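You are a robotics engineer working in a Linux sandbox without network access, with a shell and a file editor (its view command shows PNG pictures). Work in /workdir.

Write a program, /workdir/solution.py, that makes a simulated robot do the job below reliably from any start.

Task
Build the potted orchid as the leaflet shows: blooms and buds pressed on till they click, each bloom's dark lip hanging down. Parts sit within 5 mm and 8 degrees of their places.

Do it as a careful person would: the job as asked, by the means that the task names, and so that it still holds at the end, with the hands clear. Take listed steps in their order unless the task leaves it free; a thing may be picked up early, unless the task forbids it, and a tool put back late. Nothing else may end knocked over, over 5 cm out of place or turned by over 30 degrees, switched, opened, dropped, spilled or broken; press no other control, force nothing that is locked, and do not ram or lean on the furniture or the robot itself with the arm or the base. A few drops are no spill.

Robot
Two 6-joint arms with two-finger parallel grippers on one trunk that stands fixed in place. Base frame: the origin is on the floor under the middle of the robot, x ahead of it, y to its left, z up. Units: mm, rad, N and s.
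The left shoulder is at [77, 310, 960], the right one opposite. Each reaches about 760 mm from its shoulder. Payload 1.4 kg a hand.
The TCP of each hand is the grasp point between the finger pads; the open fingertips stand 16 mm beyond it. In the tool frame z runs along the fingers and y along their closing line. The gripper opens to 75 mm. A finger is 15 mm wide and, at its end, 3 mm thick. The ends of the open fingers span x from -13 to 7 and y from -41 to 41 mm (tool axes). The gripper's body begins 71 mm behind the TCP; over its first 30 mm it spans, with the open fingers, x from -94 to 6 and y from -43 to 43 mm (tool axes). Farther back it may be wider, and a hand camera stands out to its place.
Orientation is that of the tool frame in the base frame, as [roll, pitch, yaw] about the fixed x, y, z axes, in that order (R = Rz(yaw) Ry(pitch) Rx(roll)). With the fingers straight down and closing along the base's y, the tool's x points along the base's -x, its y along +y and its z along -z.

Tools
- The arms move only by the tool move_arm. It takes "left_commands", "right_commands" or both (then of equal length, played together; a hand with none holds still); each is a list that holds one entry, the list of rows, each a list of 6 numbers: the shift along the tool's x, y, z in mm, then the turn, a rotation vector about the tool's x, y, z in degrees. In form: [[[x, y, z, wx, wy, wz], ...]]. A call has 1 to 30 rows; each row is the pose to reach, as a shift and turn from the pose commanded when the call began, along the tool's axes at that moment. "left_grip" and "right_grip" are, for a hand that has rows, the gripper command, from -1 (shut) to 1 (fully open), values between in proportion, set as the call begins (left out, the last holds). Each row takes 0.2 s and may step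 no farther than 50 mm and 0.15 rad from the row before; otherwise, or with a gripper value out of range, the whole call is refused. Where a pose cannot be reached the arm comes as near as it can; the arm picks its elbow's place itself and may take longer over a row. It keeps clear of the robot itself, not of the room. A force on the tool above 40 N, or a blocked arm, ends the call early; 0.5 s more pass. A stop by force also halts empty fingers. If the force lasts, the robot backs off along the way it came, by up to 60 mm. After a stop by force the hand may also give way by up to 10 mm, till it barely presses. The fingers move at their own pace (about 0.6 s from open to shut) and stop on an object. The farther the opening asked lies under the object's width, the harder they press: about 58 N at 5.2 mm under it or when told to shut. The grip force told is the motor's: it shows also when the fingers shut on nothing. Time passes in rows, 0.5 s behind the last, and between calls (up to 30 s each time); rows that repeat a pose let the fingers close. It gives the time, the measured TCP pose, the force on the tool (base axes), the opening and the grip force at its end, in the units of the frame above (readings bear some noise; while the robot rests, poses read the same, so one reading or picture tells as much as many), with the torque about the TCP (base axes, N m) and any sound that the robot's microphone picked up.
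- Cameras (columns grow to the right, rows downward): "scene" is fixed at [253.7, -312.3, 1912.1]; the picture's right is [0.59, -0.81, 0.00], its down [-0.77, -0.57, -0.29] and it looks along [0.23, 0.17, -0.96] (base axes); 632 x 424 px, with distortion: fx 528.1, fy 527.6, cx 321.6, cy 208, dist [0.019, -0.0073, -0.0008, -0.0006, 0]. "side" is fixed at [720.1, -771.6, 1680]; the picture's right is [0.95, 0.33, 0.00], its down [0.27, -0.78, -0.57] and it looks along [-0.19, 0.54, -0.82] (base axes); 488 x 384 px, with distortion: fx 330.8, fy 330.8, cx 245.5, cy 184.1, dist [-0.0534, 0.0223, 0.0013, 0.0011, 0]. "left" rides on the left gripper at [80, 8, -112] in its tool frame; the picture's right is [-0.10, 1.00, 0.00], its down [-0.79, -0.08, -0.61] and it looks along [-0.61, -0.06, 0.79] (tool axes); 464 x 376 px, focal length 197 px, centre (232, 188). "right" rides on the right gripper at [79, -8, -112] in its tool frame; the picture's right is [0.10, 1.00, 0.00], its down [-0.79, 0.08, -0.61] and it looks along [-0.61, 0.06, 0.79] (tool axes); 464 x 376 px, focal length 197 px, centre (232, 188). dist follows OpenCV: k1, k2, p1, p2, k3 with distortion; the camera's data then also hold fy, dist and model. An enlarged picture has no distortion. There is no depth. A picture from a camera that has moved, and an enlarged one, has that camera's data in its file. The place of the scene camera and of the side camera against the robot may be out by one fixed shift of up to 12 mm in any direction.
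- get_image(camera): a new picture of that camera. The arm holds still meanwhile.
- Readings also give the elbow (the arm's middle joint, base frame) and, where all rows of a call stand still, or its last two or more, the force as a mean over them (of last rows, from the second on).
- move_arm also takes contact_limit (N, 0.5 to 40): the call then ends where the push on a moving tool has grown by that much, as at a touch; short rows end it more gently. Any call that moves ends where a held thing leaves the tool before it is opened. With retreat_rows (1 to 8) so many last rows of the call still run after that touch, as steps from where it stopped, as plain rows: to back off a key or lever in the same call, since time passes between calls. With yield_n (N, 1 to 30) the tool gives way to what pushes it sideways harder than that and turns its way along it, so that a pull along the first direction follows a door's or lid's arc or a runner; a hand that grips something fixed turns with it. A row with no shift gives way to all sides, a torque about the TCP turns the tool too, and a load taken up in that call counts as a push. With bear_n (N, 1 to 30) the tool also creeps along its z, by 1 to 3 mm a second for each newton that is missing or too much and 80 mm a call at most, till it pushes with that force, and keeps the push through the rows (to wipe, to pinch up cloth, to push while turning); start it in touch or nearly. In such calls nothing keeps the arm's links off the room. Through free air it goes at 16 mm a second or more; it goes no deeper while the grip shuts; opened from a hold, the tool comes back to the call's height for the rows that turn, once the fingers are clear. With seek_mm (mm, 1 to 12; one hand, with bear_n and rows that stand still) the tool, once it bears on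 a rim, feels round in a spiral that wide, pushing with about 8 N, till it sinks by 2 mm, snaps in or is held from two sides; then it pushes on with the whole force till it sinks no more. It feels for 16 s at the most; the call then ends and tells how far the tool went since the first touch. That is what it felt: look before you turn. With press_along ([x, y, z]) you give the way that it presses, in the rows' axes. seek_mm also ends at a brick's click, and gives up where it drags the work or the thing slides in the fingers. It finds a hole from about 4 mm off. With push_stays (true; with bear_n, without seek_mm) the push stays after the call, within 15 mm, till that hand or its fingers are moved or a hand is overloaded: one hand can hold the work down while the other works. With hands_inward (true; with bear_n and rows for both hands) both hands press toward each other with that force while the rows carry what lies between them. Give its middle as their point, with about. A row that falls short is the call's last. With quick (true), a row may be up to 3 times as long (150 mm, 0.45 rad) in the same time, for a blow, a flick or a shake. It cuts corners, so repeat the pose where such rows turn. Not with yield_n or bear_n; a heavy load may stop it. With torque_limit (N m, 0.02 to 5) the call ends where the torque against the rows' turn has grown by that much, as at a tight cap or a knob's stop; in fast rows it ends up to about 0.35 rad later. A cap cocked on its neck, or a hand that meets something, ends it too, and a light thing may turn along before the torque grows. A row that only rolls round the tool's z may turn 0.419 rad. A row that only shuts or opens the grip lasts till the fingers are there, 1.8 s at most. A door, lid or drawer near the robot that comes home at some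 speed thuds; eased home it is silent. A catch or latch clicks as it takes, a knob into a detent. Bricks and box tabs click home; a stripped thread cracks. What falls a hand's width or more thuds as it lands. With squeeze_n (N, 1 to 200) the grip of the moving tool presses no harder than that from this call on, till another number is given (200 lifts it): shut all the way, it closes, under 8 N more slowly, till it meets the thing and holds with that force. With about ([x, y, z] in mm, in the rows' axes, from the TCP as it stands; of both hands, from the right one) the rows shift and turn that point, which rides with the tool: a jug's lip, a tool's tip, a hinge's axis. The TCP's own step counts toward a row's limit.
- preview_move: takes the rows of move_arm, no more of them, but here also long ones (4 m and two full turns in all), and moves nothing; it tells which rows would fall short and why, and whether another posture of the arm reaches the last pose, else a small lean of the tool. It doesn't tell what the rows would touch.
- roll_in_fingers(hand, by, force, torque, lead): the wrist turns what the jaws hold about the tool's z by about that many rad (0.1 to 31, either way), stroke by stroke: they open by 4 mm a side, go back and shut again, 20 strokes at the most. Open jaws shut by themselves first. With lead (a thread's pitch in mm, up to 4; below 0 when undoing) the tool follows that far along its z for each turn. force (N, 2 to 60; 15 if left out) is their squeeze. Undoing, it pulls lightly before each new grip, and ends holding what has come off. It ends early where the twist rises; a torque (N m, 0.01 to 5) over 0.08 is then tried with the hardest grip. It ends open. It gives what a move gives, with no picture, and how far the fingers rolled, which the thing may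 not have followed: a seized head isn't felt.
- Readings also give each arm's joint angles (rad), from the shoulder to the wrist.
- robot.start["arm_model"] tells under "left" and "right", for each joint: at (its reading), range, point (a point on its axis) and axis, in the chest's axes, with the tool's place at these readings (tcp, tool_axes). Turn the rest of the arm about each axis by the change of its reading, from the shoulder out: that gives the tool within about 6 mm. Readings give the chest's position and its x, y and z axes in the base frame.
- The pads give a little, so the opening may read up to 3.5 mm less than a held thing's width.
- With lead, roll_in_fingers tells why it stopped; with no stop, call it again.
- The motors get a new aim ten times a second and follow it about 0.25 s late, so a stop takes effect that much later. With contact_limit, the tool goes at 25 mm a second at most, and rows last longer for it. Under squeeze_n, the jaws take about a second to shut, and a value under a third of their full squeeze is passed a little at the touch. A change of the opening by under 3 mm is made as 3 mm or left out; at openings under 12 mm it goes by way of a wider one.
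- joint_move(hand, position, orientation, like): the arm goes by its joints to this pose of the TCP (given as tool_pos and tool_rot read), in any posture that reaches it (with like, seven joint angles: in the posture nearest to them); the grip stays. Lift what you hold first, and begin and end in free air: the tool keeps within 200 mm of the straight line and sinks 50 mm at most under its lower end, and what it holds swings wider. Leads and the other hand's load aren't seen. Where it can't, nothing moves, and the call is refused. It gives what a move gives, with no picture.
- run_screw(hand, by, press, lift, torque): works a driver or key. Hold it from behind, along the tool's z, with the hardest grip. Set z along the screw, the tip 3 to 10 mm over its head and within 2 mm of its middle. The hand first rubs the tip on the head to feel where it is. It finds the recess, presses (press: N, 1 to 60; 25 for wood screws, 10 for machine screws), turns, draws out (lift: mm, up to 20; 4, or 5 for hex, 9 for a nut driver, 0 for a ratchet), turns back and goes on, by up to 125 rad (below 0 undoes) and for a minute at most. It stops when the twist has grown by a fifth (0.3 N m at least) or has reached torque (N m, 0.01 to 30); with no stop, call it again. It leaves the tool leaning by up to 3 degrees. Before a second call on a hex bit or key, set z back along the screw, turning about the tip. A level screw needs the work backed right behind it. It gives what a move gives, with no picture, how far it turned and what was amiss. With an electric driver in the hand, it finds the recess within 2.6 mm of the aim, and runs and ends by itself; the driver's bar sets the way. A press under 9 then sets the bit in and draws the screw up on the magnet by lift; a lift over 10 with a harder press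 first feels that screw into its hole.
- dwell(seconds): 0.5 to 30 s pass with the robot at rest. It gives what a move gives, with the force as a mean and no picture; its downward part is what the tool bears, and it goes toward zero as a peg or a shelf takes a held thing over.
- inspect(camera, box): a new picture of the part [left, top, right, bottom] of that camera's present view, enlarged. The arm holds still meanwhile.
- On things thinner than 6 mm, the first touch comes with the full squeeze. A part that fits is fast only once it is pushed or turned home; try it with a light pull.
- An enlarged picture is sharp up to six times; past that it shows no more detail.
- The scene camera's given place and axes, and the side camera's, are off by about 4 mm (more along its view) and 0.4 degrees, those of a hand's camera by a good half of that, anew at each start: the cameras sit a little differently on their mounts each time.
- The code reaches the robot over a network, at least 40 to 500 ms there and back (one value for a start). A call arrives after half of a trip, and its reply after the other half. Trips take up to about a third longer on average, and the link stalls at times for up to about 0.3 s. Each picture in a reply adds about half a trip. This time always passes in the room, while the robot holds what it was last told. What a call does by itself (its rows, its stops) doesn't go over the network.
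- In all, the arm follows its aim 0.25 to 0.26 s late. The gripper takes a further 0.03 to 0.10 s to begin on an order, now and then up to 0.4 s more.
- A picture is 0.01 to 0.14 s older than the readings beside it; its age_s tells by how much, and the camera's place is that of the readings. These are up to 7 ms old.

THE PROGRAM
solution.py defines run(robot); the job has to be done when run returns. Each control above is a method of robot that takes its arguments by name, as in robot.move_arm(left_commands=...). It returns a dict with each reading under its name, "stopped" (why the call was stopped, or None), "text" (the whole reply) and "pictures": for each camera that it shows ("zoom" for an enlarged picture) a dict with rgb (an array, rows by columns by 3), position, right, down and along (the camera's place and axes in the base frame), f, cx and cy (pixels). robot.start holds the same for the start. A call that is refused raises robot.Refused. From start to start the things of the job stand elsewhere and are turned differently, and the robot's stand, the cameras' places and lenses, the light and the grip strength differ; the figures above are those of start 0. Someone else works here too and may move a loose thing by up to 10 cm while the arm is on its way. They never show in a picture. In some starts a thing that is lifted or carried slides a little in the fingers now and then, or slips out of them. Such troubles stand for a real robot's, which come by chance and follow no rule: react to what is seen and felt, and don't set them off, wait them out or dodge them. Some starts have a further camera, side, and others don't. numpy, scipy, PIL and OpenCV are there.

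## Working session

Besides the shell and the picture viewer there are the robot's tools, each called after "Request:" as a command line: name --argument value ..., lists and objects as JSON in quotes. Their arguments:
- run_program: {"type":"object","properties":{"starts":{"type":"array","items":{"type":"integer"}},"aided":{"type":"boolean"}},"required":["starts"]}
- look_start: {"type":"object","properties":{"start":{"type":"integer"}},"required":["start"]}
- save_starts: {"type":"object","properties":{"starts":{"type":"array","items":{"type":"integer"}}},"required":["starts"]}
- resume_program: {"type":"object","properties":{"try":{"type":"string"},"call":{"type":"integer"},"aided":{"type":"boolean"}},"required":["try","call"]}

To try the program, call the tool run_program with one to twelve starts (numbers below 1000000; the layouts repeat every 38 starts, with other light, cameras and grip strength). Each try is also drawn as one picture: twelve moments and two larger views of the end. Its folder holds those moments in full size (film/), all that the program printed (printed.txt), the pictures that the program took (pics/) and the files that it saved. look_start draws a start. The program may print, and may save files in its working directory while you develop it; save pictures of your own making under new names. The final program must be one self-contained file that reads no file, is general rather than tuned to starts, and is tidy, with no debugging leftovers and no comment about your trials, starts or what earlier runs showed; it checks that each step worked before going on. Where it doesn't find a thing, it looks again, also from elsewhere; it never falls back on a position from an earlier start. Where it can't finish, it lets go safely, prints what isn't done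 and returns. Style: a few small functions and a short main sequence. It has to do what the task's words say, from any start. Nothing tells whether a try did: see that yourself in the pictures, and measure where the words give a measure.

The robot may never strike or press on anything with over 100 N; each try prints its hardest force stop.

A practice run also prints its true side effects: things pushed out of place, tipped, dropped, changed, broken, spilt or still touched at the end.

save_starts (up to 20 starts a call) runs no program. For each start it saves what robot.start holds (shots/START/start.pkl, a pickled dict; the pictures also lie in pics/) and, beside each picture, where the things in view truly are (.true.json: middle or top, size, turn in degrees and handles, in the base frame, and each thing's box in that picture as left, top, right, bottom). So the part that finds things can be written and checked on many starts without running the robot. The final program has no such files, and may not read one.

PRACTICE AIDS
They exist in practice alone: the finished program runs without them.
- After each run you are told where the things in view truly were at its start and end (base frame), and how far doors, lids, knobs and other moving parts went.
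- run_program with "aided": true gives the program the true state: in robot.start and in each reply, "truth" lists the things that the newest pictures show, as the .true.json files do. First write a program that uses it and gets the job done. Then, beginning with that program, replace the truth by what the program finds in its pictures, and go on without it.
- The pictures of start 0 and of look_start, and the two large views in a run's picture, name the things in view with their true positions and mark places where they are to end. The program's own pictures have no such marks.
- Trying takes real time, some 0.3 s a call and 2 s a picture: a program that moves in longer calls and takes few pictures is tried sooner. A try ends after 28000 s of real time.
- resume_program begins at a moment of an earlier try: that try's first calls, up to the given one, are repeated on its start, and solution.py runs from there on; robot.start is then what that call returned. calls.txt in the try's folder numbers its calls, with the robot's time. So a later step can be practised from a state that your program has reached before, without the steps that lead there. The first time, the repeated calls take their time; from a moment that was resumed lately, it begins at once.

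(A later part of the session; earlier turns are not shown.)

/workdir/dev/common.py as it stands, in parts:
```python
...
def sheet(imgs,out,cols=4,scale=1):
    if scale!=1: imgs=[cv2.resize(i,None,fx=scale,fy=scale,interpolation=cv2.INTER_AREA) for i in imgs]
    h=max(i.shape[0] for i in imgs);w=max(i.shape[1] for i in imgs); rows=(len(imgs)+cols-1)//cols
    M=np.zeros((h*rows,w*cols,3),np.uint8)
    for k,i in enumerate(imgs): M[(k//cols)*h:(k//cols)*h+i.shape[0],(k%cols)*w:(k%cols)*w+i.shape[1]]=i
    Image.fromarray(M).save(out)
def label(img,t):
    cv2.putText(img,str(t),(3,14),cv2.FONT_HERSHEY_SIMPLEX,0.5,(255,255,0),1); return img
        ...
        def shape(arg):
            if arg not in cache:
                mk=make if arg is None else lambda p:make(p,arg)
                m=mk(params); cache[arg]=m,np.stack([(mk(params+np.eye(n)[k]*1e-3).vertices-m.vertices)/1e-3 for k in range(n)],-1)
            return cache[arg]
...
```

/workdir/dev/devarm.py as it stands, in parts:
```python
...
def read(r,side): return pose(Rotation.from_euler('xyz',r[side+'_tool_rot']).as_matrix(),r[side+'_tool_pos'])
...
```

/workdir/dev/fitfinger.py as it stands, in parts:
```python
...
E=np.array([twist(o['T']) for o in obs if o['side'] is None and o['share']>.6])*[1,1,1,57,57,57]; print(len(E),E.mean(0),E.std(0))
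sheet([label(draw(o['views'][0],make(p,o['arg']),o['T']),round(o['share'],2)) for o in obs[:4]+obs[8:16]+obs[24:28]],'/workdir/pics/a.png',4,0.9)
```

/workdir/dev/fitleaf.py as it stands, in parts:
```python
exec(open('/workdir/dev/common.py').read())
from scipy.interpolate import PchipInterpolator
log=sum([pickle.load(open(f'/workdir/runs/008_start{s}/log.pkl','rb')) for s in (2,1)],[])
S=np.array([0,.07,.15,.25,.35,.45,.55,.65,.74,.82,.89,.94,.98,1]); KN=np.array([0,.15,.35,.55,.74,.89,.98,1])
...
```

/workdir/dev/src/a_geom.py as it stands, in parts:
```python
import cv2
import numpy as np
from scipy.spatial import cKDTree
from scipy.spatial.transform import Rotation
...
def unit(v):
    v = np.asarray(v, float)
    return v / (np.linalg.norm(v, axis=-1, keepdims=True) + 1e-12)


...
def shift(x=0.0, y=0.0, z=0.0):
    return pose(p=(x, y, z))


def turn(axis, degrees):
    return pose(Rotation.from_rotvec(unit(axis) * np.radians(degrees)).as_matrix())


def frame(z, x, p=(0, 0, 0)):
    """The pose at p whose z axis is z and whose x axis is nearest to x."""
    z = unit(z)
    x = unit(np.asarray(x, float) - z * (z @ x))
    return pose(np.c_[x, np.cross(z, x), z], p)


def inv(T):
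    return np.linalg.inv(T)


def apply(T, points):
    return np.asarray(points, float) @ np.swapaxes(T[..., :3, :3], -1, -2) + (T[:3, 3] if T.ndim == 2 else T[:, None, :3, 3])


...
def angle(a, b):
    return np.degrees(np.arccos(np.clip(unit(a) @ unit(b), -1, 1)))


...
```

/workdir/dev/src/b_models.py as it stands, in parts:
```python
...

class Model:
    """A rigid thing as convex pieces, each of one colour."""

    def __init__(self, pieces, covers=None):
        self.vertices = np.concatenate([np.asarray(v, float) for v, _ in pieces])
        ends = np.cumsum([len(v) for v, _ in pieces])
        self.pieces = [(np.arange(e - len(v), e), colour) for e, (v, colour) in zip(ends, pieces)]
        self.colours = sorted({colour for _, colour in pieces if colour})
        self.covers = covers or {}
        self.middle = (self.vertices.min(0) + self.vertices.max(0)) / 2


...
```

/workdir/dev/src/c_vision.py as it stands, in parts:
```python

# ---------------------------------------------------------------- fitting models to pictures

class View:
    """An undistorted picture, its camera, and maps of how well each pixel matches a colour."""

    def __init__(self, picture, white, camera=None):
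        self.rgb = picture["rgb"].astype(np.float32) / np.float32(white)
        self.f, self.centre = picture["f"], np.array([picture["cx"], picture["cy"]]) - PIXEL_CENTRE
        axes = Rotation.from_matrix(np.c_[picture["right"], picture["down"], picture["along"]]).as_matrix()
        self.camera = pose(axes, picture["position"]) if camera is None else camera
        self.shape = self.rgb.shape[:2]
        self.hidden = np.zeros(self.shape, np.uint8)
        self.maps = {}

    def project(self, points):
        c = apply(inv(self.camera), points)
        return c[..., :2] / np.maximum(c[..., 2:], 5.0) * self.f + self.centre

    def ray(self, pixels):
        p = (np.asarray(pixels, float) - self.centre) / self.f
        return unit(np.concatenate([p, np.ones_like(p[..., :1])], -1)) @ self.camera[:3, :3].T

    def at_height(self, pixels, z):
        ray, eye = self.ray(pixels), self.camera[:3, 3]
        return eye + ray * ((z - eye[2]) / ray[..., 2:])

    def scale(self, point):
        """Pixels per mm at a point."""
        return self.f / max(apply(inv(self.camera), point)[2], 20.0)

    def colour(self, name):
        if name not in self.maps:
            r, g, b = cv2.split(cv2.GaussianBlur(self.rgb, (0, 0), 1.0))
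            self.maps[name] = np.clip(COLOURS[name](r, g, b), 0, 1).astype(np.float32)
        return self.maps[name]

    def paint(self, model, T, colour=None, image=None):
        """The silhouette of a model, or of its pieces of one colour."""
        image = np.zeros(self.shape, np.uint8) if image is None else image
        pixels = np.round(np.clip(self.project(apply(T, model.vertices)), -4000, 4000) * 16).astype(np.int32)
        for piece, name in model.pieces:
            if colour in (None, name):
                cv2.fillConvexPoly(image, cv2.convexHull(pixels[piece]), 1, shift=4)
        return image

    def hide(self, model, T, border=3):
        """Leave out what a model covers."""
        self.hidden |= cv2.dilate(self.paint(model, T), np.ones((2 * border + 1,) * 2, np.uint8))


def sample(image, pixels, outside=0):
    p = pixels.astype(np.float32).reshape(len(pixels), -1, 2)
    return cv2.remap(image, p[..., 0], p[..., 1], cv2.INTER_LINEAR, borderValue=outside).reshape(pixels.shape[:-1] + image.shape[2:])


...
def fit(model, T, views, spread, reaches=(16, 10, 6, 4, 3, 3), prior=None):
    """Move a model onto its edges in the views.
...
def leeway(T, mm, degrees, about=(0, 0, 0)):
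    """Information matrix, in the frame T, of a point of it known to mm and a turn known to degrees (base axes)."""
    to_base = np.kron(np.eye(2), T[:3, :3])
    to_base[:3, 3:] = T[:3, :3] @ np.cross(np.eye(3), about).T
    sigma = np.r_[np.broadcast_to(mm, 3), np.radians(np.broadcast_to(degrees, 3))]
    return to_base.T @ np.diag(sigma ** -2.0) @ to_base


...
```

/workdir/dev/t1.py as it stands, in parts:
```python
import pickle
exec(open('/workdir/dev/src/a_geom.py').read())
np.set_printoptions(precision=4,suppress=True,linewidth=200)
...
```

```bash
cd /workdir; python - <<'E'
s=open('dev/src/b_models.py').read()
i=s.index('class Model:')
new='''

# ---------------------------------------------------------------- the things

TABLE = 740.0

COLOURS = {
    "leaf": lambda r, g, b: (g - np.maximum(r, b)) / (g + 0.05) * 5 - 0.3,
    "stem": lambda r, g, b: np.minimum((g - b) * 6 - 0.3 * (g + 0.05), (g - r) * 5 + 0.7 * (g + 0.05)) / (g + 0.05),
    "soil": lambda r, g, b: np.minimum((g - b) * 4 - 0.4, (g - 0.92 * r) * 16),
    "slot": lambda r, g, b: 1 - (g - b) * 3.5,
    "petal": lambda r, g, b: (np.minimum(r, 1.5 * b) - g - np.maximum(g - b, 0) * 3) / (r + 0.1) * 4 - 0.25,
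    "lip": lambda r, g, b: np.minimum(r - 2.6 * g, 3 * (r - 1.3 * b)) / (r + 0.08) * 2.5,
    "lobe": lambda r, g, b: np.minimum(g - 1.9 * b, 3 * (r - g)) / (g + 0.08) * 2.5,
    "column": lambda r, g, b: np.minimum(g - 0.68 * r, b - 0.45 * r) / (r + 0.08) * 5,
    "bud": lambda r, g, b: np.minimum((g - b) * 5 - 0.6 * (g + 0.05), (g - r) * 7 + 0.9 * (g + 0.05)) / (g + 0.05),
    "wood": lambda r, g, b: np.minimum(r - g, g - b) / (r + 0.1) * 16 - 0.4,
    "finger": lambda r, g, b: 2.2 - (r + g + b) * 1.2,
}


class Model:
    """A rigid thing as convex pieces, each of one colour (None: not looked for, but solid)."""

    def __init__(self, pieces, covers=None):
        self.vertices = np.concatenate([np.asarray(v, float) for v, _ in pieces])
        ends = np.cumsum([len(v) for v, _ in pieces])
        self.pieces = [(np.arange(e - len(v), e), colour) for e, (v, colour) in zip(ends, pieces)]
        self.colours = list(dict.fromkeys(colour for _, colour in pieces if colour))
        self.covers = covers or {}
        self.middle = (self.vertices.min(0) + self.vertices.max(0)) / 2
        self.radius = np.linalg.norm(self.vertices - self.middle, axis=1).max()
        self.skins = {}

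    def skin(self, spacing):
        """Points on the surface, about that far apart."""
        if spacing not in self.skins:
            points = []
            for piece, _ in self.pieces:
                corners = self.vertices[piece][ConvexHull(self.vertices[piece], qhull_options="QJ").simplices]
                n = int(np.linalg.norm(corners - np.roll(corners, 1, 1), axis=2).max() / spacing * 1.5) + 1
                shares = np.array([(i, j, n - i - j) for i in range(n + 1) for j in range(n + 1 - i)]) / n
                points.append((shares @ corners).reshape(-1, 3))
            points = np.concatenate(points)
            self.skins[spacing] = points[np.unique(np.round(points / spacing) @ [1, 1e3, 1e6], return_index=True)[1]]
        return self.skins[spacing]


def box(xs, ys, zs):
    return np.array([(x, y, z) for x in xs for y in ys for z in zs], float)


def ring(centre, axis, radius, n=10):
    T = frame(axis, np.array([0.31, 0.57, 0.76]), centre)
    a = np.arange(n) * 2 * np.pi / n
    return apply(T, np.c_[np.cos(a), np.sin(a), 0 * a] * radius)


def rod(a, b, radius, n=12):
    a, b = np.asarray(a, float), np.asarray(b, float)
    return np.r_[ring(a, b - a, radius, n), ring(b, b - a, radius, n)]


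def lathe(heights, radii):
    return np.concatenate([ring((0, 0, z), Z, r, 16) for z, r in zip(heights, radii)])


def slab(length, width, height):
    return Model([(box([-width / 2, width / 2], [-length / 2, length / 2], [0, height]), "wood")])


def pot_model():
    """Origin under the middle; the spikes' slots lie along y."""
    slots = [(0, 34, 8.78, 4.28), (0, 14, 4.79, 6.76), (28, 0, 4.28, 8.78)]
    pieces = [(box([s * x - a, s * x + a], [s * y - b, s * y + b], [SOIL]), "slot") for x, y, a, b in slots for s in (1, -1)]
    body = box([-50.5, 50.5], [-50.5, 50.5], [0, 79])
    return Model([(box([-46, 46], [-46, 46], [SOIL]), "soil")] + pieces + [(body, None)], {"soil": ["slot"]})


def leaf_model(x0, length, heights, widths):
    """Origin at the foot of the tang; z up the tang, x toward the blade's tip."""
    s = np.array([0, .07, .15, .25, .35, .45, .55, .65, .74, .82, .89, .94, .98, 1])
    half = PchipInterpolator([0, .15, .35, .55, .74, .89, .98, 1], widths)(s)[:, None]
    rib = np.c_[x0 + length * s, 0 * s, np.polyval(heights, s)]
    normal = np.cross(unit(np.gradient(rib, s, axis=0)), Y)
    pieces = [(np.r_[box([-2.5, 2.5], [-7, 7], [2, 36.5]), box([-1.5, 1.5], [-6, 6], [0])], "leaf")]
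    for side in (Y, -Y):
        cuts = np.stack([rib + normal, rib - normal, rib + half * side + 0.8 * normal, rib + half * side], 1)
        pieces += [(np.r_[a, b], "leaf") for a, b in zip(cuts, cuts[1:])]
    return Model(pieces)


def stem_line(foot, length, heading):
    """A spike's stem, from the top of its tang to its tip."""
    a = np.polyval(heading, (np.arange(160) + 0.5) / 160)
    return np.cumsum(np.r_[[[0, foot, 0]], np.c_[np.sin(a), np.cos(a), 0 * a] * length / 160], 0)


def spike_model(stem, pegs):
    """Origin at the foot of the tang; y up the tang, z along the pegs."""
    pieces = [(np.r_[box([-5, 5], [3, stem[0, 1]], [-3, 3]), box([-3.9, 3.9], [0], [-1.9, 1.9])], "stem")]
    rings = [ring(p, d, 3.05) for p, d in zip(stem[::8], np.gradient(stem, axis=0)[::8])]
    pieces += [(np.r_[a, b], "stem") for a, b in zip(rings, rings[1:])]
    for x, y, root in pegs:
        pieces.append((rod([x, y, -2.8], [x, y, COLLAR], 4.78), "stem"))
        pieces.append((lathe([COLLAR, PEG_TIP - 2, PEG_TIP], [1.95, 1.95, 1.3]) + [x, y, 0], "stem"))
        if root:
            pieces.append((rod(stem[root], [x, y, -0.5], 2.1), "stem"))
    return Model(pieces)


def petal(heading, r0, r1, width, egg, point, z0, z1, bow, cup, roll=0.0, aside=0.0):
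    a = np.arange(20) * np.pi / 10
    u = np.r_[(1 - np.cos(a)) / 2, 0.5]
    v = np.r_[np.sin(a) * (1 - egg * np.cos(a) + point * np.cos(a) ** 2), 0]
    height = z0 + (z1 - z0) * u + 4 * bow * u * (1 - u) + cup * v * v + roll * v
    return apply(turn(Z, heading), np.c_[r0 + (r1 - r0) * u, aside + width * v, height])


def bloom_model():
    """Origin at the mouth of the socket; z toward the face, the lip toward -y."""
    pairs = [(petal(13.99, 1.9, 22.49, 12.22, 0.21, 0, 13.51, 15.83, -2.32, 2.67, 0.18, -0.05), "petal"),
             (petal(-48.18, 0.11, 21.95, 7.52, 0.08, -0.26, 9.98, 13.42, 1.56, -0.9, 0.08, 0.05), "petal"),
             (petal(-41.79, 1.02, 6.99, 2.94, 0.13, 0.08, 14.03, 19.54, 0.18, -0.38, 0.34, 0.39), "lobe")]
    pieces = [(v * [side, 1, 1], colour) for v, colour in pairs for side in (1, -1)]
    pieces += [(petal(90, 0.82, 21.92, 7.45, 0.07, -0.26, 10.41, 14.0, 1.33, -0.81), "petal"),
               (petal(-90, 2.25, 13.91, 5.47, -0.05, -0.07, 14.81, 19.82, 1.49, -1.06), "lip"),
               (lathe([14.05, 14.6, 15.6, 16.7, 17.7, 18.3], [0.57, 1.56, 2.13, 2.13, 1.56, 0.57]) + 0.94 * Y, "column"),
               (lathe([0, 10], [5, 5]), None)]
    return Model(pieces, {"petal": ["lip", "lobe", "column"], "lip": ["lobe", "column"], "lobe": ["column"]})


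def bud_model():
    """Origin at the mouth of the socket; z toward the tip."""
    heights = 10.3 + 16.7 * np.array([0, .08, .2, .35, .5, .65, .8, .92, 1])
    return Model([(lathe([0, 11.3], [5, 5]), "bud"), (lathe(heights, [5.19, 5, 7.32, 7.7, 7.55, 7, 5.11, 2.13, 0.1]), "bud")])


def leaflet_model():
    """An A3 board on a prop. Origin at the middle of its foot; it leans toward +x."""
    return Model([(np.r_[box([0, 200], [-210, 210], [0]), box([150], [-210, 210], [257])], None)])


FINGER = np.array([  # z, x from, x to, inner face, thickness at the edge, thickness at the rib
    (16, -2.27, 4.33, -0.06, 0.01, 0.25), (14.5, -4.79, 6.62, -0.02, 1.63, 2.86), (0, -17.73, 6.36, 0.02, 3.3, 5.61),
    (-12, -28.42, 6.53, 0.76, 3.58, 6.93), (-28, -42.91, 6.66, 0.91, 8.04, 13.38), (-42, -62.45, 6.68, 1.81, 10.33, 18.33),
    (-52, -88.5, 6.87, 2.32, 10.16, 21.45), (-58, -94, 7, 2, 12, 29), (-71, -94, 7, 2, 12, 29)])


def gripper_model(width):
    """The fingers at that opening and the body, in the tool frame."""
    pieces = [(box([-94, 8], [-50, 50], [-100, -66]), None)]
    for side in (1, -1):
        cuts = [np.array([(b, y, z), (a, y, z), (a, y + edge, z), (max(a, b - 6), y + rib, z), (b, y + rib, z)])
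                for z, a, b, y, edge, rib in FINGER]
        pieces += [((np.r_[a, b] + Y * width / 2) * [1, side, 1], "finger" if b[0, 2] > -45 else None) for a, b in zip(cuts, cuts[1:])]
    return Model(pieces)


SOIL, COLLAR, PEG_TIP = 75.0, 4.2, 13.0
STEMS = {"tall spike": stem_line(42.98, 277.25, [-1.851, 2.127, -2.308, 0.076]),
         "short spike": stem_line(42.51, 244.48, [1.804, -2.034, 2.244, -0.04])}
PEGS = {"tall spike": [(-38.56, 114.23, 45), (-17.52, 163.92, 62), (-71.62, 157.88, 81), (-68.49, 211.59, 98),
                       (-114.44, 184.11, 115), (-138.1, 233.82, 133), (-177.3, 207.05, 0)],
        "short spike": [(42.12, 109.62, 50), (25.03, 160.72, 70), (77.72, 148.42, 90), (83.5, 201.95, 110),
                        (123.19, 165.83, 130), (160.46, 183.96, 0)]}
MODELS = {
    "pot": pot_model(), "bloom": bloom_model(), "bud": bud_model(), "leaflet": leaflet_model(),
    "long leaf": leaf_model(-1.89, 116.35, [22.94, -101.31, 79.59, 36.9], [4.52, 11.04, 17.4, 19.87, 18.06, 12.53, 5.49, 1.36]),
    "short leaf": leaf_model(-1.47, 76.44, [25.09, -105.57, 82.04, 35.29], [3.58, 10.09, 15.08, 16.95, 15.32, 10.43, 4.05, 0.2]),
    "rack": slab(247, 70, 20), "board": slab(255, 100, 8), "pad": slab(221, 137, 11),
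    **{name: spike_model(STEMS[name], PEGS[name]) for name in STEMS}}
'''
open('dev/src/b_models.py','w').write(new)
a=open('dev/src/a_geom.py').read().replace("from scipy.spatial import cKDTree","from scipy.interpolate import PchipInterpolator\nfrom scipy.spatial import ConvexHull, cKDTree")
open('dev/src/a_geom.py','w').write(a)
c=open('dev/src/c_vision.py').read().replace("# ---------------------------------------------------------------- fitting models to pictures\n","# ---------------------------------------------------------------- fitting models to pictures\n\nPIXEL_CENTRE = 0.5\nEDGE_WEIGHT = 0.25\n\n")
open('dev/src/c_vision.py','w').write(c)
E
python - <<'E'
exec(open('/workdir/dev/common.py').read())
for k,m in MODELS.items():
    t=time.time(); print(k,len(m.vertices),np.ptp(m.vertices,axis=0),len(m.skin(3)),round(time.time()-t,2))
# stable poses from the hull
for k in ('long leaf','short leaf','bloom','bud','tall spike'):
    m=MODELS[k]; V=[];C=[]
    for p,_ in m.pieces:
        v=m.vertices[p]; h=ConvexHull(v,qhull_options='QJ'); V.append(h.volume); C.append(v.mean(0))
    com=np.average(C,0,V); h=ConvexHull(m.vertices); out=[]
    for s,e in zip(h.simplices,h.equations):
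        d=-(e[:3]@com+e[3]); p=com+d*e[:3]; w=np.linalg.lstsq(np.r_[m.vertices[s].T,np.ones((1,3))],np.r_[p,1],rcond=None)[0]
        if w.min()>-0.0 and h.points[s].ptp(0).max()>4 if hasattr(np.ndarray,'ptp') and False else w.min()>0: out.append((round(d,1),tuple((-e[:3]).round(2).tolist())))
    print(k,'com',com,'vol',sum(V),sorted(set(out))[:12])
E
```

```text
pot 36 [101. 101.  79.] 6811 0.0
bloom 296 [44.88 39.33 19.82] 360 0.0
bud 176 [15.31 15.31 27.  ] 184 0.0
leaflet 6 [200. 420. 257.] 45333 0.03
long leaf 220 [117.38  39.74  55.29] 803 0.0
short leaf 220 [78.04 33.9  54.12] 624 0.0
rack 8 [ 70. 247.  20.] 5422 0.01
board 8 [100. 255.   8.] 6646 0.01
pad 8 [137. 221.  11.] 7770 0.0
tall spike 1060 [187.08 238.6   16.05] 1480 0.01
short spike 964 [170.24 206.73  16.05] 1327 0.01
long leaf com [38.81  0.   37.62] vol 7569.0062130016195 [(np.float64(15.4), (-0.01, -0.97, 0.25)), (np.float64(15.4), (-0.01, 0.97, 0.25)), (np.float64(15.4), (0.0, -0.97, 0.24)), (np.float64(15.4), (0.0, 0.97, 0.24)), (np.float64(15.4), (0.07, -0.99, 0.15)), (np.float64(15.4), (0.07, 0.99, 0.15)), (np.float64(16.3), (0.21, -0.01, -0.98)), (np.float64(16.3), (0.21, 0.01, -0.98)), (np.float64(24.0), (-0.31, 0.0, 0.95))]
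short leaf com [20.24  0.   32.22] vol 5505.303673652104 [(np.float64(12.5), (0.08, -0.99, 0.12)), (np.float64(12.5), (0.08, 0.99, 0.12)), (np.float64(17.4), (0.49, -0.02, -0.87)), (np.float64(17.4), (0.49, 0.02, -0.87)), (np.float64(17.6), (0.62, -0.02, -0.79)), (np.float64(17.6), (0.62, 0.02, -0.79)), (np.float64(20.6), (-0.44, 0.0, 0.9)), (np.float64(22.7), (1.0, 0.0, -0.0))]
bloom com [ 0.    0.51 10.78] vol 2062.657782471912 [(np.float64(7.9), (-0.0, -0.17, -0.98)), (np.float64(10.8), (-0.4, -0.59, 0.7)), (np.float64(10.8), (-0.0, -0.0, 1.0)), (np.float64(10.8), (0.4, -0.59, 0.7)), (np.float64(11.0), (-0.19, -0.63, 0.75)), (np.float64(11.0), (0.53, -0.44, 0.73)), (np.float64(11.1), (-0.6, -0.31, 0.74)), (np.float64(11.1), (0.06, -0.63, 0.77)), (np.float64(11.2), (0.62, -0.26, 0.74)), (np.float64(11.2), (0.64, -0.2, 0.74)), (np.float64(11.3), (-0.67, -0.09, 0.74)), (np.float64(11.3), (-0.67, -0.06, 0.74))]
bud com [-0.   -0.   14.81] vol 2928.269402442902 [(np.float64(7.3), (-0.99, -0.09, 0.15)), (np.float64(7.3), (-0.98, -0.09, 0.16)), (np.float64(7.3), (-0.94, 0.29, 0.15)), (np.float64(7.3), (-0.94, 0.29, 0.16)), (np.float64(7.3), (-0.88, -0.46, 0.15)), (np.float64(7.3), (-0.87, -0.46, 0.16)), (np.float64(7.3), (-0.76, 0.63, 0.15)), (np.float64(7.3), (-0.76, 0.63, 0.16)), (np.float64(7.3), (-0.63, -0.76, 0.15)), (np.float64(7.3), (-0.63, -0.76, 0.16)), (np.float64(7.3), (-0.46, 0.87, 0.16)), (np.float64(7.3), (-0.46, 0.88, 0.15))]
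tall spike com [-60.66 141.55   0.51] vol 16032.47242239803 [(np.float64(3.6), (0.0, 0.0, 1.0)), (np.float64(12.5), (0.0, 0.0, -1.0)), (np.float64(49.9), (0.76, 0.66, -0.0)), (np.float64(50.4), (-0.68, -0.73, -0.0)), (np.float64(50.9), (-0.99, -0.16, -0.0))]
```

```bash
cd /workdir; python - <<'E'
c=open('dev/src/c_vision.py').read()
c=c.replace('''    def paint(self, model, T, colour=None, image=None):
        """The silhouette of a model, or of its pieces of one colour."""
        image = np.zeros(self.shape, np.uint8) if image is None else image
''','''    def crop(self, point, radius, density=np.inf):
        """The surroundings of a point, at no more than that many pixels per mm."""
        k = min(1.0, density / self.scale(point))
        half = int(radius * self.scale(point)) + 1
        corner = np.round(self.project(point)).astype(int) - half
        move, size = np.float32(np.c_[np.eye(2), -corner]), (2 * half, 2 * half)
        part, n = copy.copy(self), max(int(2 * half * k), 4)
        part.rgb = cv2.resize(cv2.warpAffine(self.rgb, move, size), (n, n), interpolation=cv2.INTER_AREA)
        part.hidden = cv2.resize(cv2.warpAffine(self.hidden, move, size, borderValue=1), (n, n), interpolation=cv2.INTER_AREA)
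        part.f, part.centre = self.f * n / size[0], (self.centre - corner + 0.5) * n / size[0] - 0.5
        part.shape, part.maps, part.blur = (n, n), {}, max(self.blur * k, 0.3)
        return part

    def paint(self, model, T, colour=None):
        """The silhouette of a model, or of its pieces of one colour."""
        image = np.zeros(self.shape, np.uint8)
''').replace("        self.maps = {}\n","        self.maps, self.blur = {}, 1.0\n").replace("(0, 0), 1.0))","(0, 0), self.blur))")
c=c.replace('''self.hidden |= cv2.dilate(self.paint(model, T), np.ones((2 * border + 1,) * 2, np.uint8))
''','''self.hidden |= grow(self.paint(model, T), border)

    def hide_balls(self, balls):
        for centre, radius in zip(balls[:, :3], balls[:, 3]):
            if apply(inv(self.camera), centre)[2] > 1.3 * radius:
                cv2.circle(self.hidden, [int(v) for v in self.project(centre)], int(radius * self.scale(centre)) + 2, 1, -1)


def grow(mask, pixels):
    return cv2.dilate(mask, np.ones((2 * int(pixels) + 1,) * 2, np.uint8))


def grey_of(rgb):
    """The colour that this camera gives to grey things."""
    x = rgb[::4, ::4].reshape(-1, 3).astype(float)
    x = x[x.sum(1) > np.percentile(x.sum(1), 45)]
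    grey = np.median(x, 0)
    for limit in (0.2, 0.1, 0.06):
        tint = np.ptp(x / grey, axis=1) / (x / grey).mean(1)
        grey = np.median(x[tint <= max(limit, np.percentile(tint, 10))], 0)
    return grey


def mosaic(tiles):
    """One picture from enlargements that share a camera."""
    f = max(t["f"] for t in tiles)
    spans = np.array([(np.array([(0, 0), t["rgb"].shape[1::-1]]) - [t["cx"], t["cy"]]) * f / t["f"] for t in tiles])
    low, high = spans[:, 0].min(0), spans[:, 1].max(0)
    rgb = np.zeros((*(high - low).astype(int)[::-1], 3), np.uint8)
    for t, span in zip(tiles, spans):
        k = f / t["f"]
        move = np.c_[np.eye(2) * k, span[0] - low + PIXEL_CENTRE * (k - 1)]
        cv2.warpAffine(t["rgb"], move, rgb.shape[1::-1], rgb, borderMode=cv2.BORDER_TRANSPARENT)
    return dict(tiles[0], rgb=rgb, f=f, cx=-low[0], cy=-low[1])
''')
open('dev/src/c_vision.py','w').write(c)
a=open('dev/src/a_geom.py').read().replace("import cv2\n","import copy\n\nimport cv2\n",1)
open('dev/src/a_geom.py','w').write(a)
E
cat > dev/src/d_find.py <<'E'


# ---------------------------------------------------------------- finding the things on the table

def leaning(*degrees):
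    return [np.array([-np.sin(a), 0, np.cos(a)]) for a in np.radians(degrees)]


RESTS = {  # the ways in which a thing can lie: which of its own directions is up
    "long leaf": leaning(3, 10, 18, 28) + [(0, 0.98, 0.18), (0, -0.98, 0.18), (0.21, 0, -0.98)],
    "short leaf": leaning(3, 12, 27, 42) + [(0.08, 0.99, 0.13), (0.08, -0.99, 0.13), (0.55, 0, -0.83)],
    "bloom": [Z, (0, -0.17, -0.98)] + [(0.57 * np.cos(a), 0.57 * np.sin(a), 0.82) for a in np.radians(range(30, 360, 60))],
    "bud": [(0.985, 0, 0.17), Z], "tall spike": [Z, -Z], "short spike": [Z, -Z]}
FAMILIES = [  # kinds that share a colour; that colour; how many there are; pixels per mm and step in degrees of the search
    (("pot",), "soil", 1, 0.5, 6), (("rack", "board", "pad"), "wood", 5, 0.2, 6), (("bloom",), "petal", 11, 0.9, 15),
    (("long leaf", "short leaf"), "leaf", 4, 0.5, 10), (("tall spike", "short spike"), "stem", 2, 0.4, 4), (("bud",), "bud", 2, 1.2, 20)]
FIXTURES = ("rack", "board", "pad")


class Thing:
    def __init__(self, kind, T):
        self.kind, self.model, self.T, self.built = kind, MODELS[kind], T, False

    @property
    def middle(self):
        return apply(self.T, self.model.middle)


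def level(up, yaw=0.0):
    """The turn that brings a thing's own direction up to the vertical."""
    up = unit(up)
    return turn(Z, yaw) @ (turn(np.cross(up, Z), angle(up, Z)) if up[2] > -0.9999 else turn(Y, 180))


def ground(things, points):
    """The height of the table, or of what lies flat on it, under points."""
    height = np.full(len(points), TABLE)
    for thing in things:
        if thing.kind in FIXTURES:
            size = thing.model.vertices.max(0)
            over = (np.abs(apply(inv(thing.T), points)[:, :2]) < size[:2]).all(1)
            height[over] = np.maximum(height[over], TABLE + size[2])
    return height


def settle(kind, T, things):
    """The pose lowered or raised until the thing rests on what is under it."""
    points = apply(T, MODELS[kind].vertices)
    if kind == "pot" or kind in FIXTURES:
        return shift(z=TABLE - T[2, 3]) @ T
    if "leaf" in kind and T[2, 2] > 0.995:
        return shift(z=TABLE + 1.5 - T[2, 3]) @ T
    if "leaf" in kind:
        points = points[(np.abs(points[:, 2] - points[:, 2].min()) < 4)]
        return shift(z=np.min(ground(things, points) - points[:, 2].min())) @ T
    return shift(z=np.max(ground(things, points.mean(0)[None])) - points[:, 2].min()) @ T


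def along_sight(view, kind, T, things):
    """The resting pose that looks the same from this camera."""
    for _ in range(3):
        middle = apply(T, MODELS[kind].middle)
        T = shift(*view.at_height(view.project(middle), apply(settle(kind, T, things), MODELS[kind].middle)[2]) - middle) @ T
    return T


def guesses(view, kinds, colour, point, reach, density, step):
    """Resting poses near a point, best first, by how much of a colour their silhouettes explain."""
    radius = max(MODELS[k].radius for k in kinds) + 6
    wide, stencil = view.crop(point, radius + reach, density), view.crop(point, radius, density)
    evidence = np.where(wide.hidden, 0, 2 * wide.colour(colour) - 0.9).astype(np.float32)
    if colour == "wood":
        evidence[(evidence < 0) & ((np.ptp(wide.rgb, axis=2) > 0.2) | (wide.rgb.mean(2) > 1.4))] = 0
    found = []
    for kind in kinds:
        model = MODELS[kind]
        for up in RESTS.get(kind, [Z]):
            best = (-np.inf,)
            for yaw in range(0, 360 if kind in RESTS else 180, step):
                T = shift(*point) @ level(up, yaw) @ shift(*-model.middle)
                mask = stencil.paint(model, T, colour).astype(np.float32)
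                if kind == "pot":
                    mask -= 5 * stencil.paint(model, T, "slot")
                score = cv2.matchTemplate(evidence, mask - 0.35 * (grow(mask, 2) - mask), cv2.TM_CCORR)
                if score.max() > best[0]:
                    pixel = np.unravel_index(score.argmax(), score.shape)[::-1] + stencil.project(point)
                    best = (score.max(), kind, shift(*wide.at_height(pixel, point[2]) - point) @ T)
            found.append(best)
    return sorted(found, key=lambda guess: -guess[0])


def blobs(view, colour):
    """Where on the table a colour is seen: area, middle and radius of each patch (mm), largest first."""
    mask = ((view.colour(colour) > 0.4) & (view.hidden == 0)).astype(np.uint8)
    _, _, stats, centres = cv2.connectedComponentsWithStats(cv2.morphologyEx(mask, cv2.MORPH_CLOSE, np.ones((3, 3))))
    found = []
    for (x, y, w, h, area), centre in zip(stats[1:], centres[1:]):
        if area > 15 and view.ray(centre)[2] < -0.2:
            point = view.at_height((x + w / 2, y + h / 2), TABLE + (SOIL if colour == "soil" else 15))
            if 170 < point[0] < 950 and abs(point[1]) < 680:
                found.append((area / view.scale(point) ** 2, point, max(w, h) / 2 / view.scale(point)))
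    return sorted(found, key=lambda blob: -blob[0])


def recognise(view, family, point, reach, things):
    """The thing of a family that lies near a point, and the share of its outline that is seen where it should be."""
    kinds, colour, _, density, step = family
    options = []
    ranked = guesses(view, kinds, colour, point, reach, density, step)
    for score, kind, T in ranked[:3]:
        if score > max(0.7 * ranked[0][0], 0):
            model, T = MODELS[kind], along_sight(view, kind, T, things)
            part, tilt = view.crop(apply(T, model.middle), model.radius + 15, 3), 5 if kind in RESTS else 0.1
            T, share, _ = fit(model, T, [part], leeway(T, (8, 8, tilt / 2), (tilt, tilt, 10), model.middle), (8, 6, 4, 3, 3))
            options.append((share * (1 + score / ranked[0][0]) / 2, Thing(kind, T)))
    return max(options, key=lambda option: option[0], default=(0, None))


def find_family(view, family, things):
    """All the things of a family that a view shows; they are then left out of it."""
    kinds, colour = family[:2]
    least = {"soil": 2500, "wood": 3000, "petal": 250, "leaf": 80, "stem": 150, "bud": 80}[colour]
    found, tried = [], []
    while len(found) < family[2]:
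        fresh = [(point, radius) for area, point, radius in blobs(view, colour)
                 if area > least and all(np.linalg.norm(point - p) > 3 for p in tried)]
        if not fresh or len(tried) > family[2] + 6:
            break
        point, radius = fresh[0]
        share, thing = recognise(view, family, point, min(max(radius, abs(MODELS[kinds[0]].radius - radius), 12), 200), things)
        if share > 0.5:
            found.append(thing)
            thing.share = share
            if colour == "wood":
                view.colour(colour)[grow(view.paint(thing.model, thing.T), 3) > 0] = 0
            else:
                view.hide(thing.model, thing.T, 1.5 * view.scale(point))
        else:
            tried.append(point)
    return found


def find_leaflet(view):
    """The leaflet's pose, by its fine print on a light ground."""
    part = view.crop(np.array([800, 0, 850.0]), 520, 0.9)
    grey = part.rgb.mean(2)
    paper = cv2.morphologyEx(grey, cv2.MORPH_CLOSE, np.ones((7, 7)))
    plain = np.ptp(part.rgb, axis=2) < 0.25 * paper
    ink = ((paper - grey > 0.1 * paper) & (paper > 0.7) & plain & (part.hidden == 0)).astype(np.float32)
    printed = cv2.morphologyEx(ink, cv2.MORPH_CLOSE, np.ones((45, 45)))
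    evidence = cv2.GaussianBlur(np.where(part.hidden, 0, 2 * printed - 0.6).astype(np.float32), (0, 0), 4)
    face = np.array([(0.504 * h, y, 0.864 * h) for h in np.linspace(14, 283, 11) for y in np.linspace(-196, 196, 15)])
    best = np.array([780, 0, 0.0])
    for spans in ((240, 260, 48), (30, 36, 8), (8, 8, 2)):
        trials = best + box(*[np.linspace(-s, s, 15) for s in spans])
        turned = face[:, 0] + 1j * face[:, 1]
        flat = turned * np.exp(1j * np.radians(trials[:, 2:])) + trials[:, :1] + 1j * trials[:, 1:2]
        points = np.stack([flat.real, flat.imag, TABLE + face[:, 2] + 0 * flat.real], -1)
        best = trials[sample(evidence, part.project(points.reshape(-1, 3)).reshape(len(trials), -1, 2)).sum(1).argmax()]
    return Thing("leaflet", shift(best[0], best[1], TABLE) @ turn(Z, best[2]))
E
cat > dev/t2.py <<'E'
exec(open('/workdir/dev/common.py').read())
ims=[]
for s in map(int,sys.argv[1:]):
    f=sorted(glob.glob(f'/workdir/runs/01[34]_start{s}/log.pkl'))[0]
    o=pickle.load(open(f,'rb')); t0=time.time()
    p=mosaic(o['tiles']); v=View(p,grey_of(p['rgb'])); things=[find_leaflet(v)]; v.hide(things[0].model,things[0].T); ts=[time.time()-t0]
    for fam in FAMILIES:
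        t0=time.time(); things+=find_family(v,fam,things); ts.append(time.time()-t0)
    print(s,np.round(ts,1),grey_of(p['rgb']),things[0].T[:2,3])
    print('   ',{k:[round(float(t.share),2) for t in things if t.kind==k] for k in MODELS if k!='leaflet'})
    v.hidden[:]=0; img=p['rgb'].copy()
    for t in things:
        if t.kind=='leaflet':
            for i in t.model.pieces: cv2.polylines(img,[cv2.convexHull(v.project(apply(t.T,t.model.vertices)).astype(np.int32))],True,(255,0,0),2)
        else:
            m=v.paint(t.model,t.T); img[(grow(m,2)-grow(m,1))>0]=(255,255,0) if t.kind not in FIXTURES else (0,255,255)
            cv2.putText(img,t.kind[:7]+' %d'%angle(t.T[:3,2],Z),tuple(int(a) for a in v.project(t.middle)+20),0,.8,(255,255,255),2)
    ims.append(label(img,s))
sheet(ims,'/workdir/pics/a.png',2,0.5)
E
python dev/t2.py 0 1 2 3 4 6
```

```text
0 [0.3 0.1 0.4 1.7 1.8 1.1 0.1] [113. 114. 115.] [747.71 -61.14]
    {'pot': [0.82], 'bloom': [0.97, 0.97, 0.95, 0.98, 0.92, 0.91, 0.86, 0.96, 1.0, 0.92, 1.0], 'bud': [0.76, 0.8], 'long leaf': [0.91, 0.88], 'short leaf': [0.96, 0.88], 'rack': [], 'board': [0.58, 0.58, 0.58, 0.58, 0.58], 'pad': [], 'tall spike': [0.93], 'short spike': [0.94]}
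1 [0.2 0.1 0.5 1.8 1.7 1.2 0.1] [140. 139. 140.] [787.71 -40.  ]
    {'pot': [0.9], 'bloom': [1.0, 1.0, 0.92, 0.86, 0.96, 0.93, 0.87, 0.91, 0.96, 0.94, 0.97], 'bud': [0.79, 0.69], 'long leaf': [0.91, 0.92], 'short leaf': [0.98, 0.9], 'rack': [0.51], 'board': [], 'pad': [0.73, 0.8], 'tall spike': [0.92], 'short spike': [0.9]}
2 [0.2 0.1 0.6 1.6 2.5 1.1 0.1] [114. 114. 111.] [695.43 -61.71]
    {'pot': [0.96], 'bloom': [1.0, 0.96, 1.0, 0.96, 0.92, 0.89, 0.89, 0.93, 1.0, 0.88, 0.89], 'bud': [1.0], 'long leaf': [0.91, 0.6], 'short leaf': [0.85, 0.98], 'rack': [], 'board': [], 'pad': [0.65, 0.65, 0.65, 0.65, 0.65], 'tall spike': [0.86], 'short spike': [0.91]}
3 [0.3 0.1 0.5 1.6 1.6 1.2 0.1] [140. 141. 143.] [736.29 -52.57]
    {'pot': [0.97], 'bloom': [0.97, 0.98, 0.99, 1.0, 0.98, 0.9, 0.75, 0.88, 0.94, 0.86, 0.87], 'bud': [0.76, 0.95], 'long leaf': [0.91, 0.85, 0.59], 'short leaf': [0.82], 'rack': [], 'board': [], 'pad': [0.52, 0.59, 0.59, 0.59, 0.59], 'tall spike': [0.82], 'short spike': [0.86]}
4 [0.3 0.1 0.6 1.7 1.5 1.1 0.1] [158. 164. 168.] [745.71  51.43]
    {'pot': [0.96], 'bloom': [0.97, 0.96, 0.97, 0.97, 0.89, 0.83, 0.71, 0.89, 0.71, 0.88, 0.64], 'bud': [0.94, 0.94], 'long leaf': [0.91, 0.93, 0.58], 'short leaf': [0.94], 'rack': [], 'board': [], 'pad': [0.52, 0.91, 0.91, 0.91, 0.91], 'tall spike': [0.85], 'short spike': [0.9]}
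6 [0.3 0.1 0.6 1.7 2.2 1.4 0.1] [141. 144. 149.] [745.71 -75.43]
    {'pot': [0.98], 'bloom': [0.94, 0.95, 0.95, 0.96, 0.95, 0.96, 0.94, 0.93, 0.91, 0.96, 0.95], 'bud': [0.96, 0.95], 'long leaf': [0.93, 0.95], 'short leaf': [0.99, 1.0], 'rack': [], 'board': [], 'pad': [0.81, 0.87], 'tall spike': [0.87], 'short spike': [0.79]}
```

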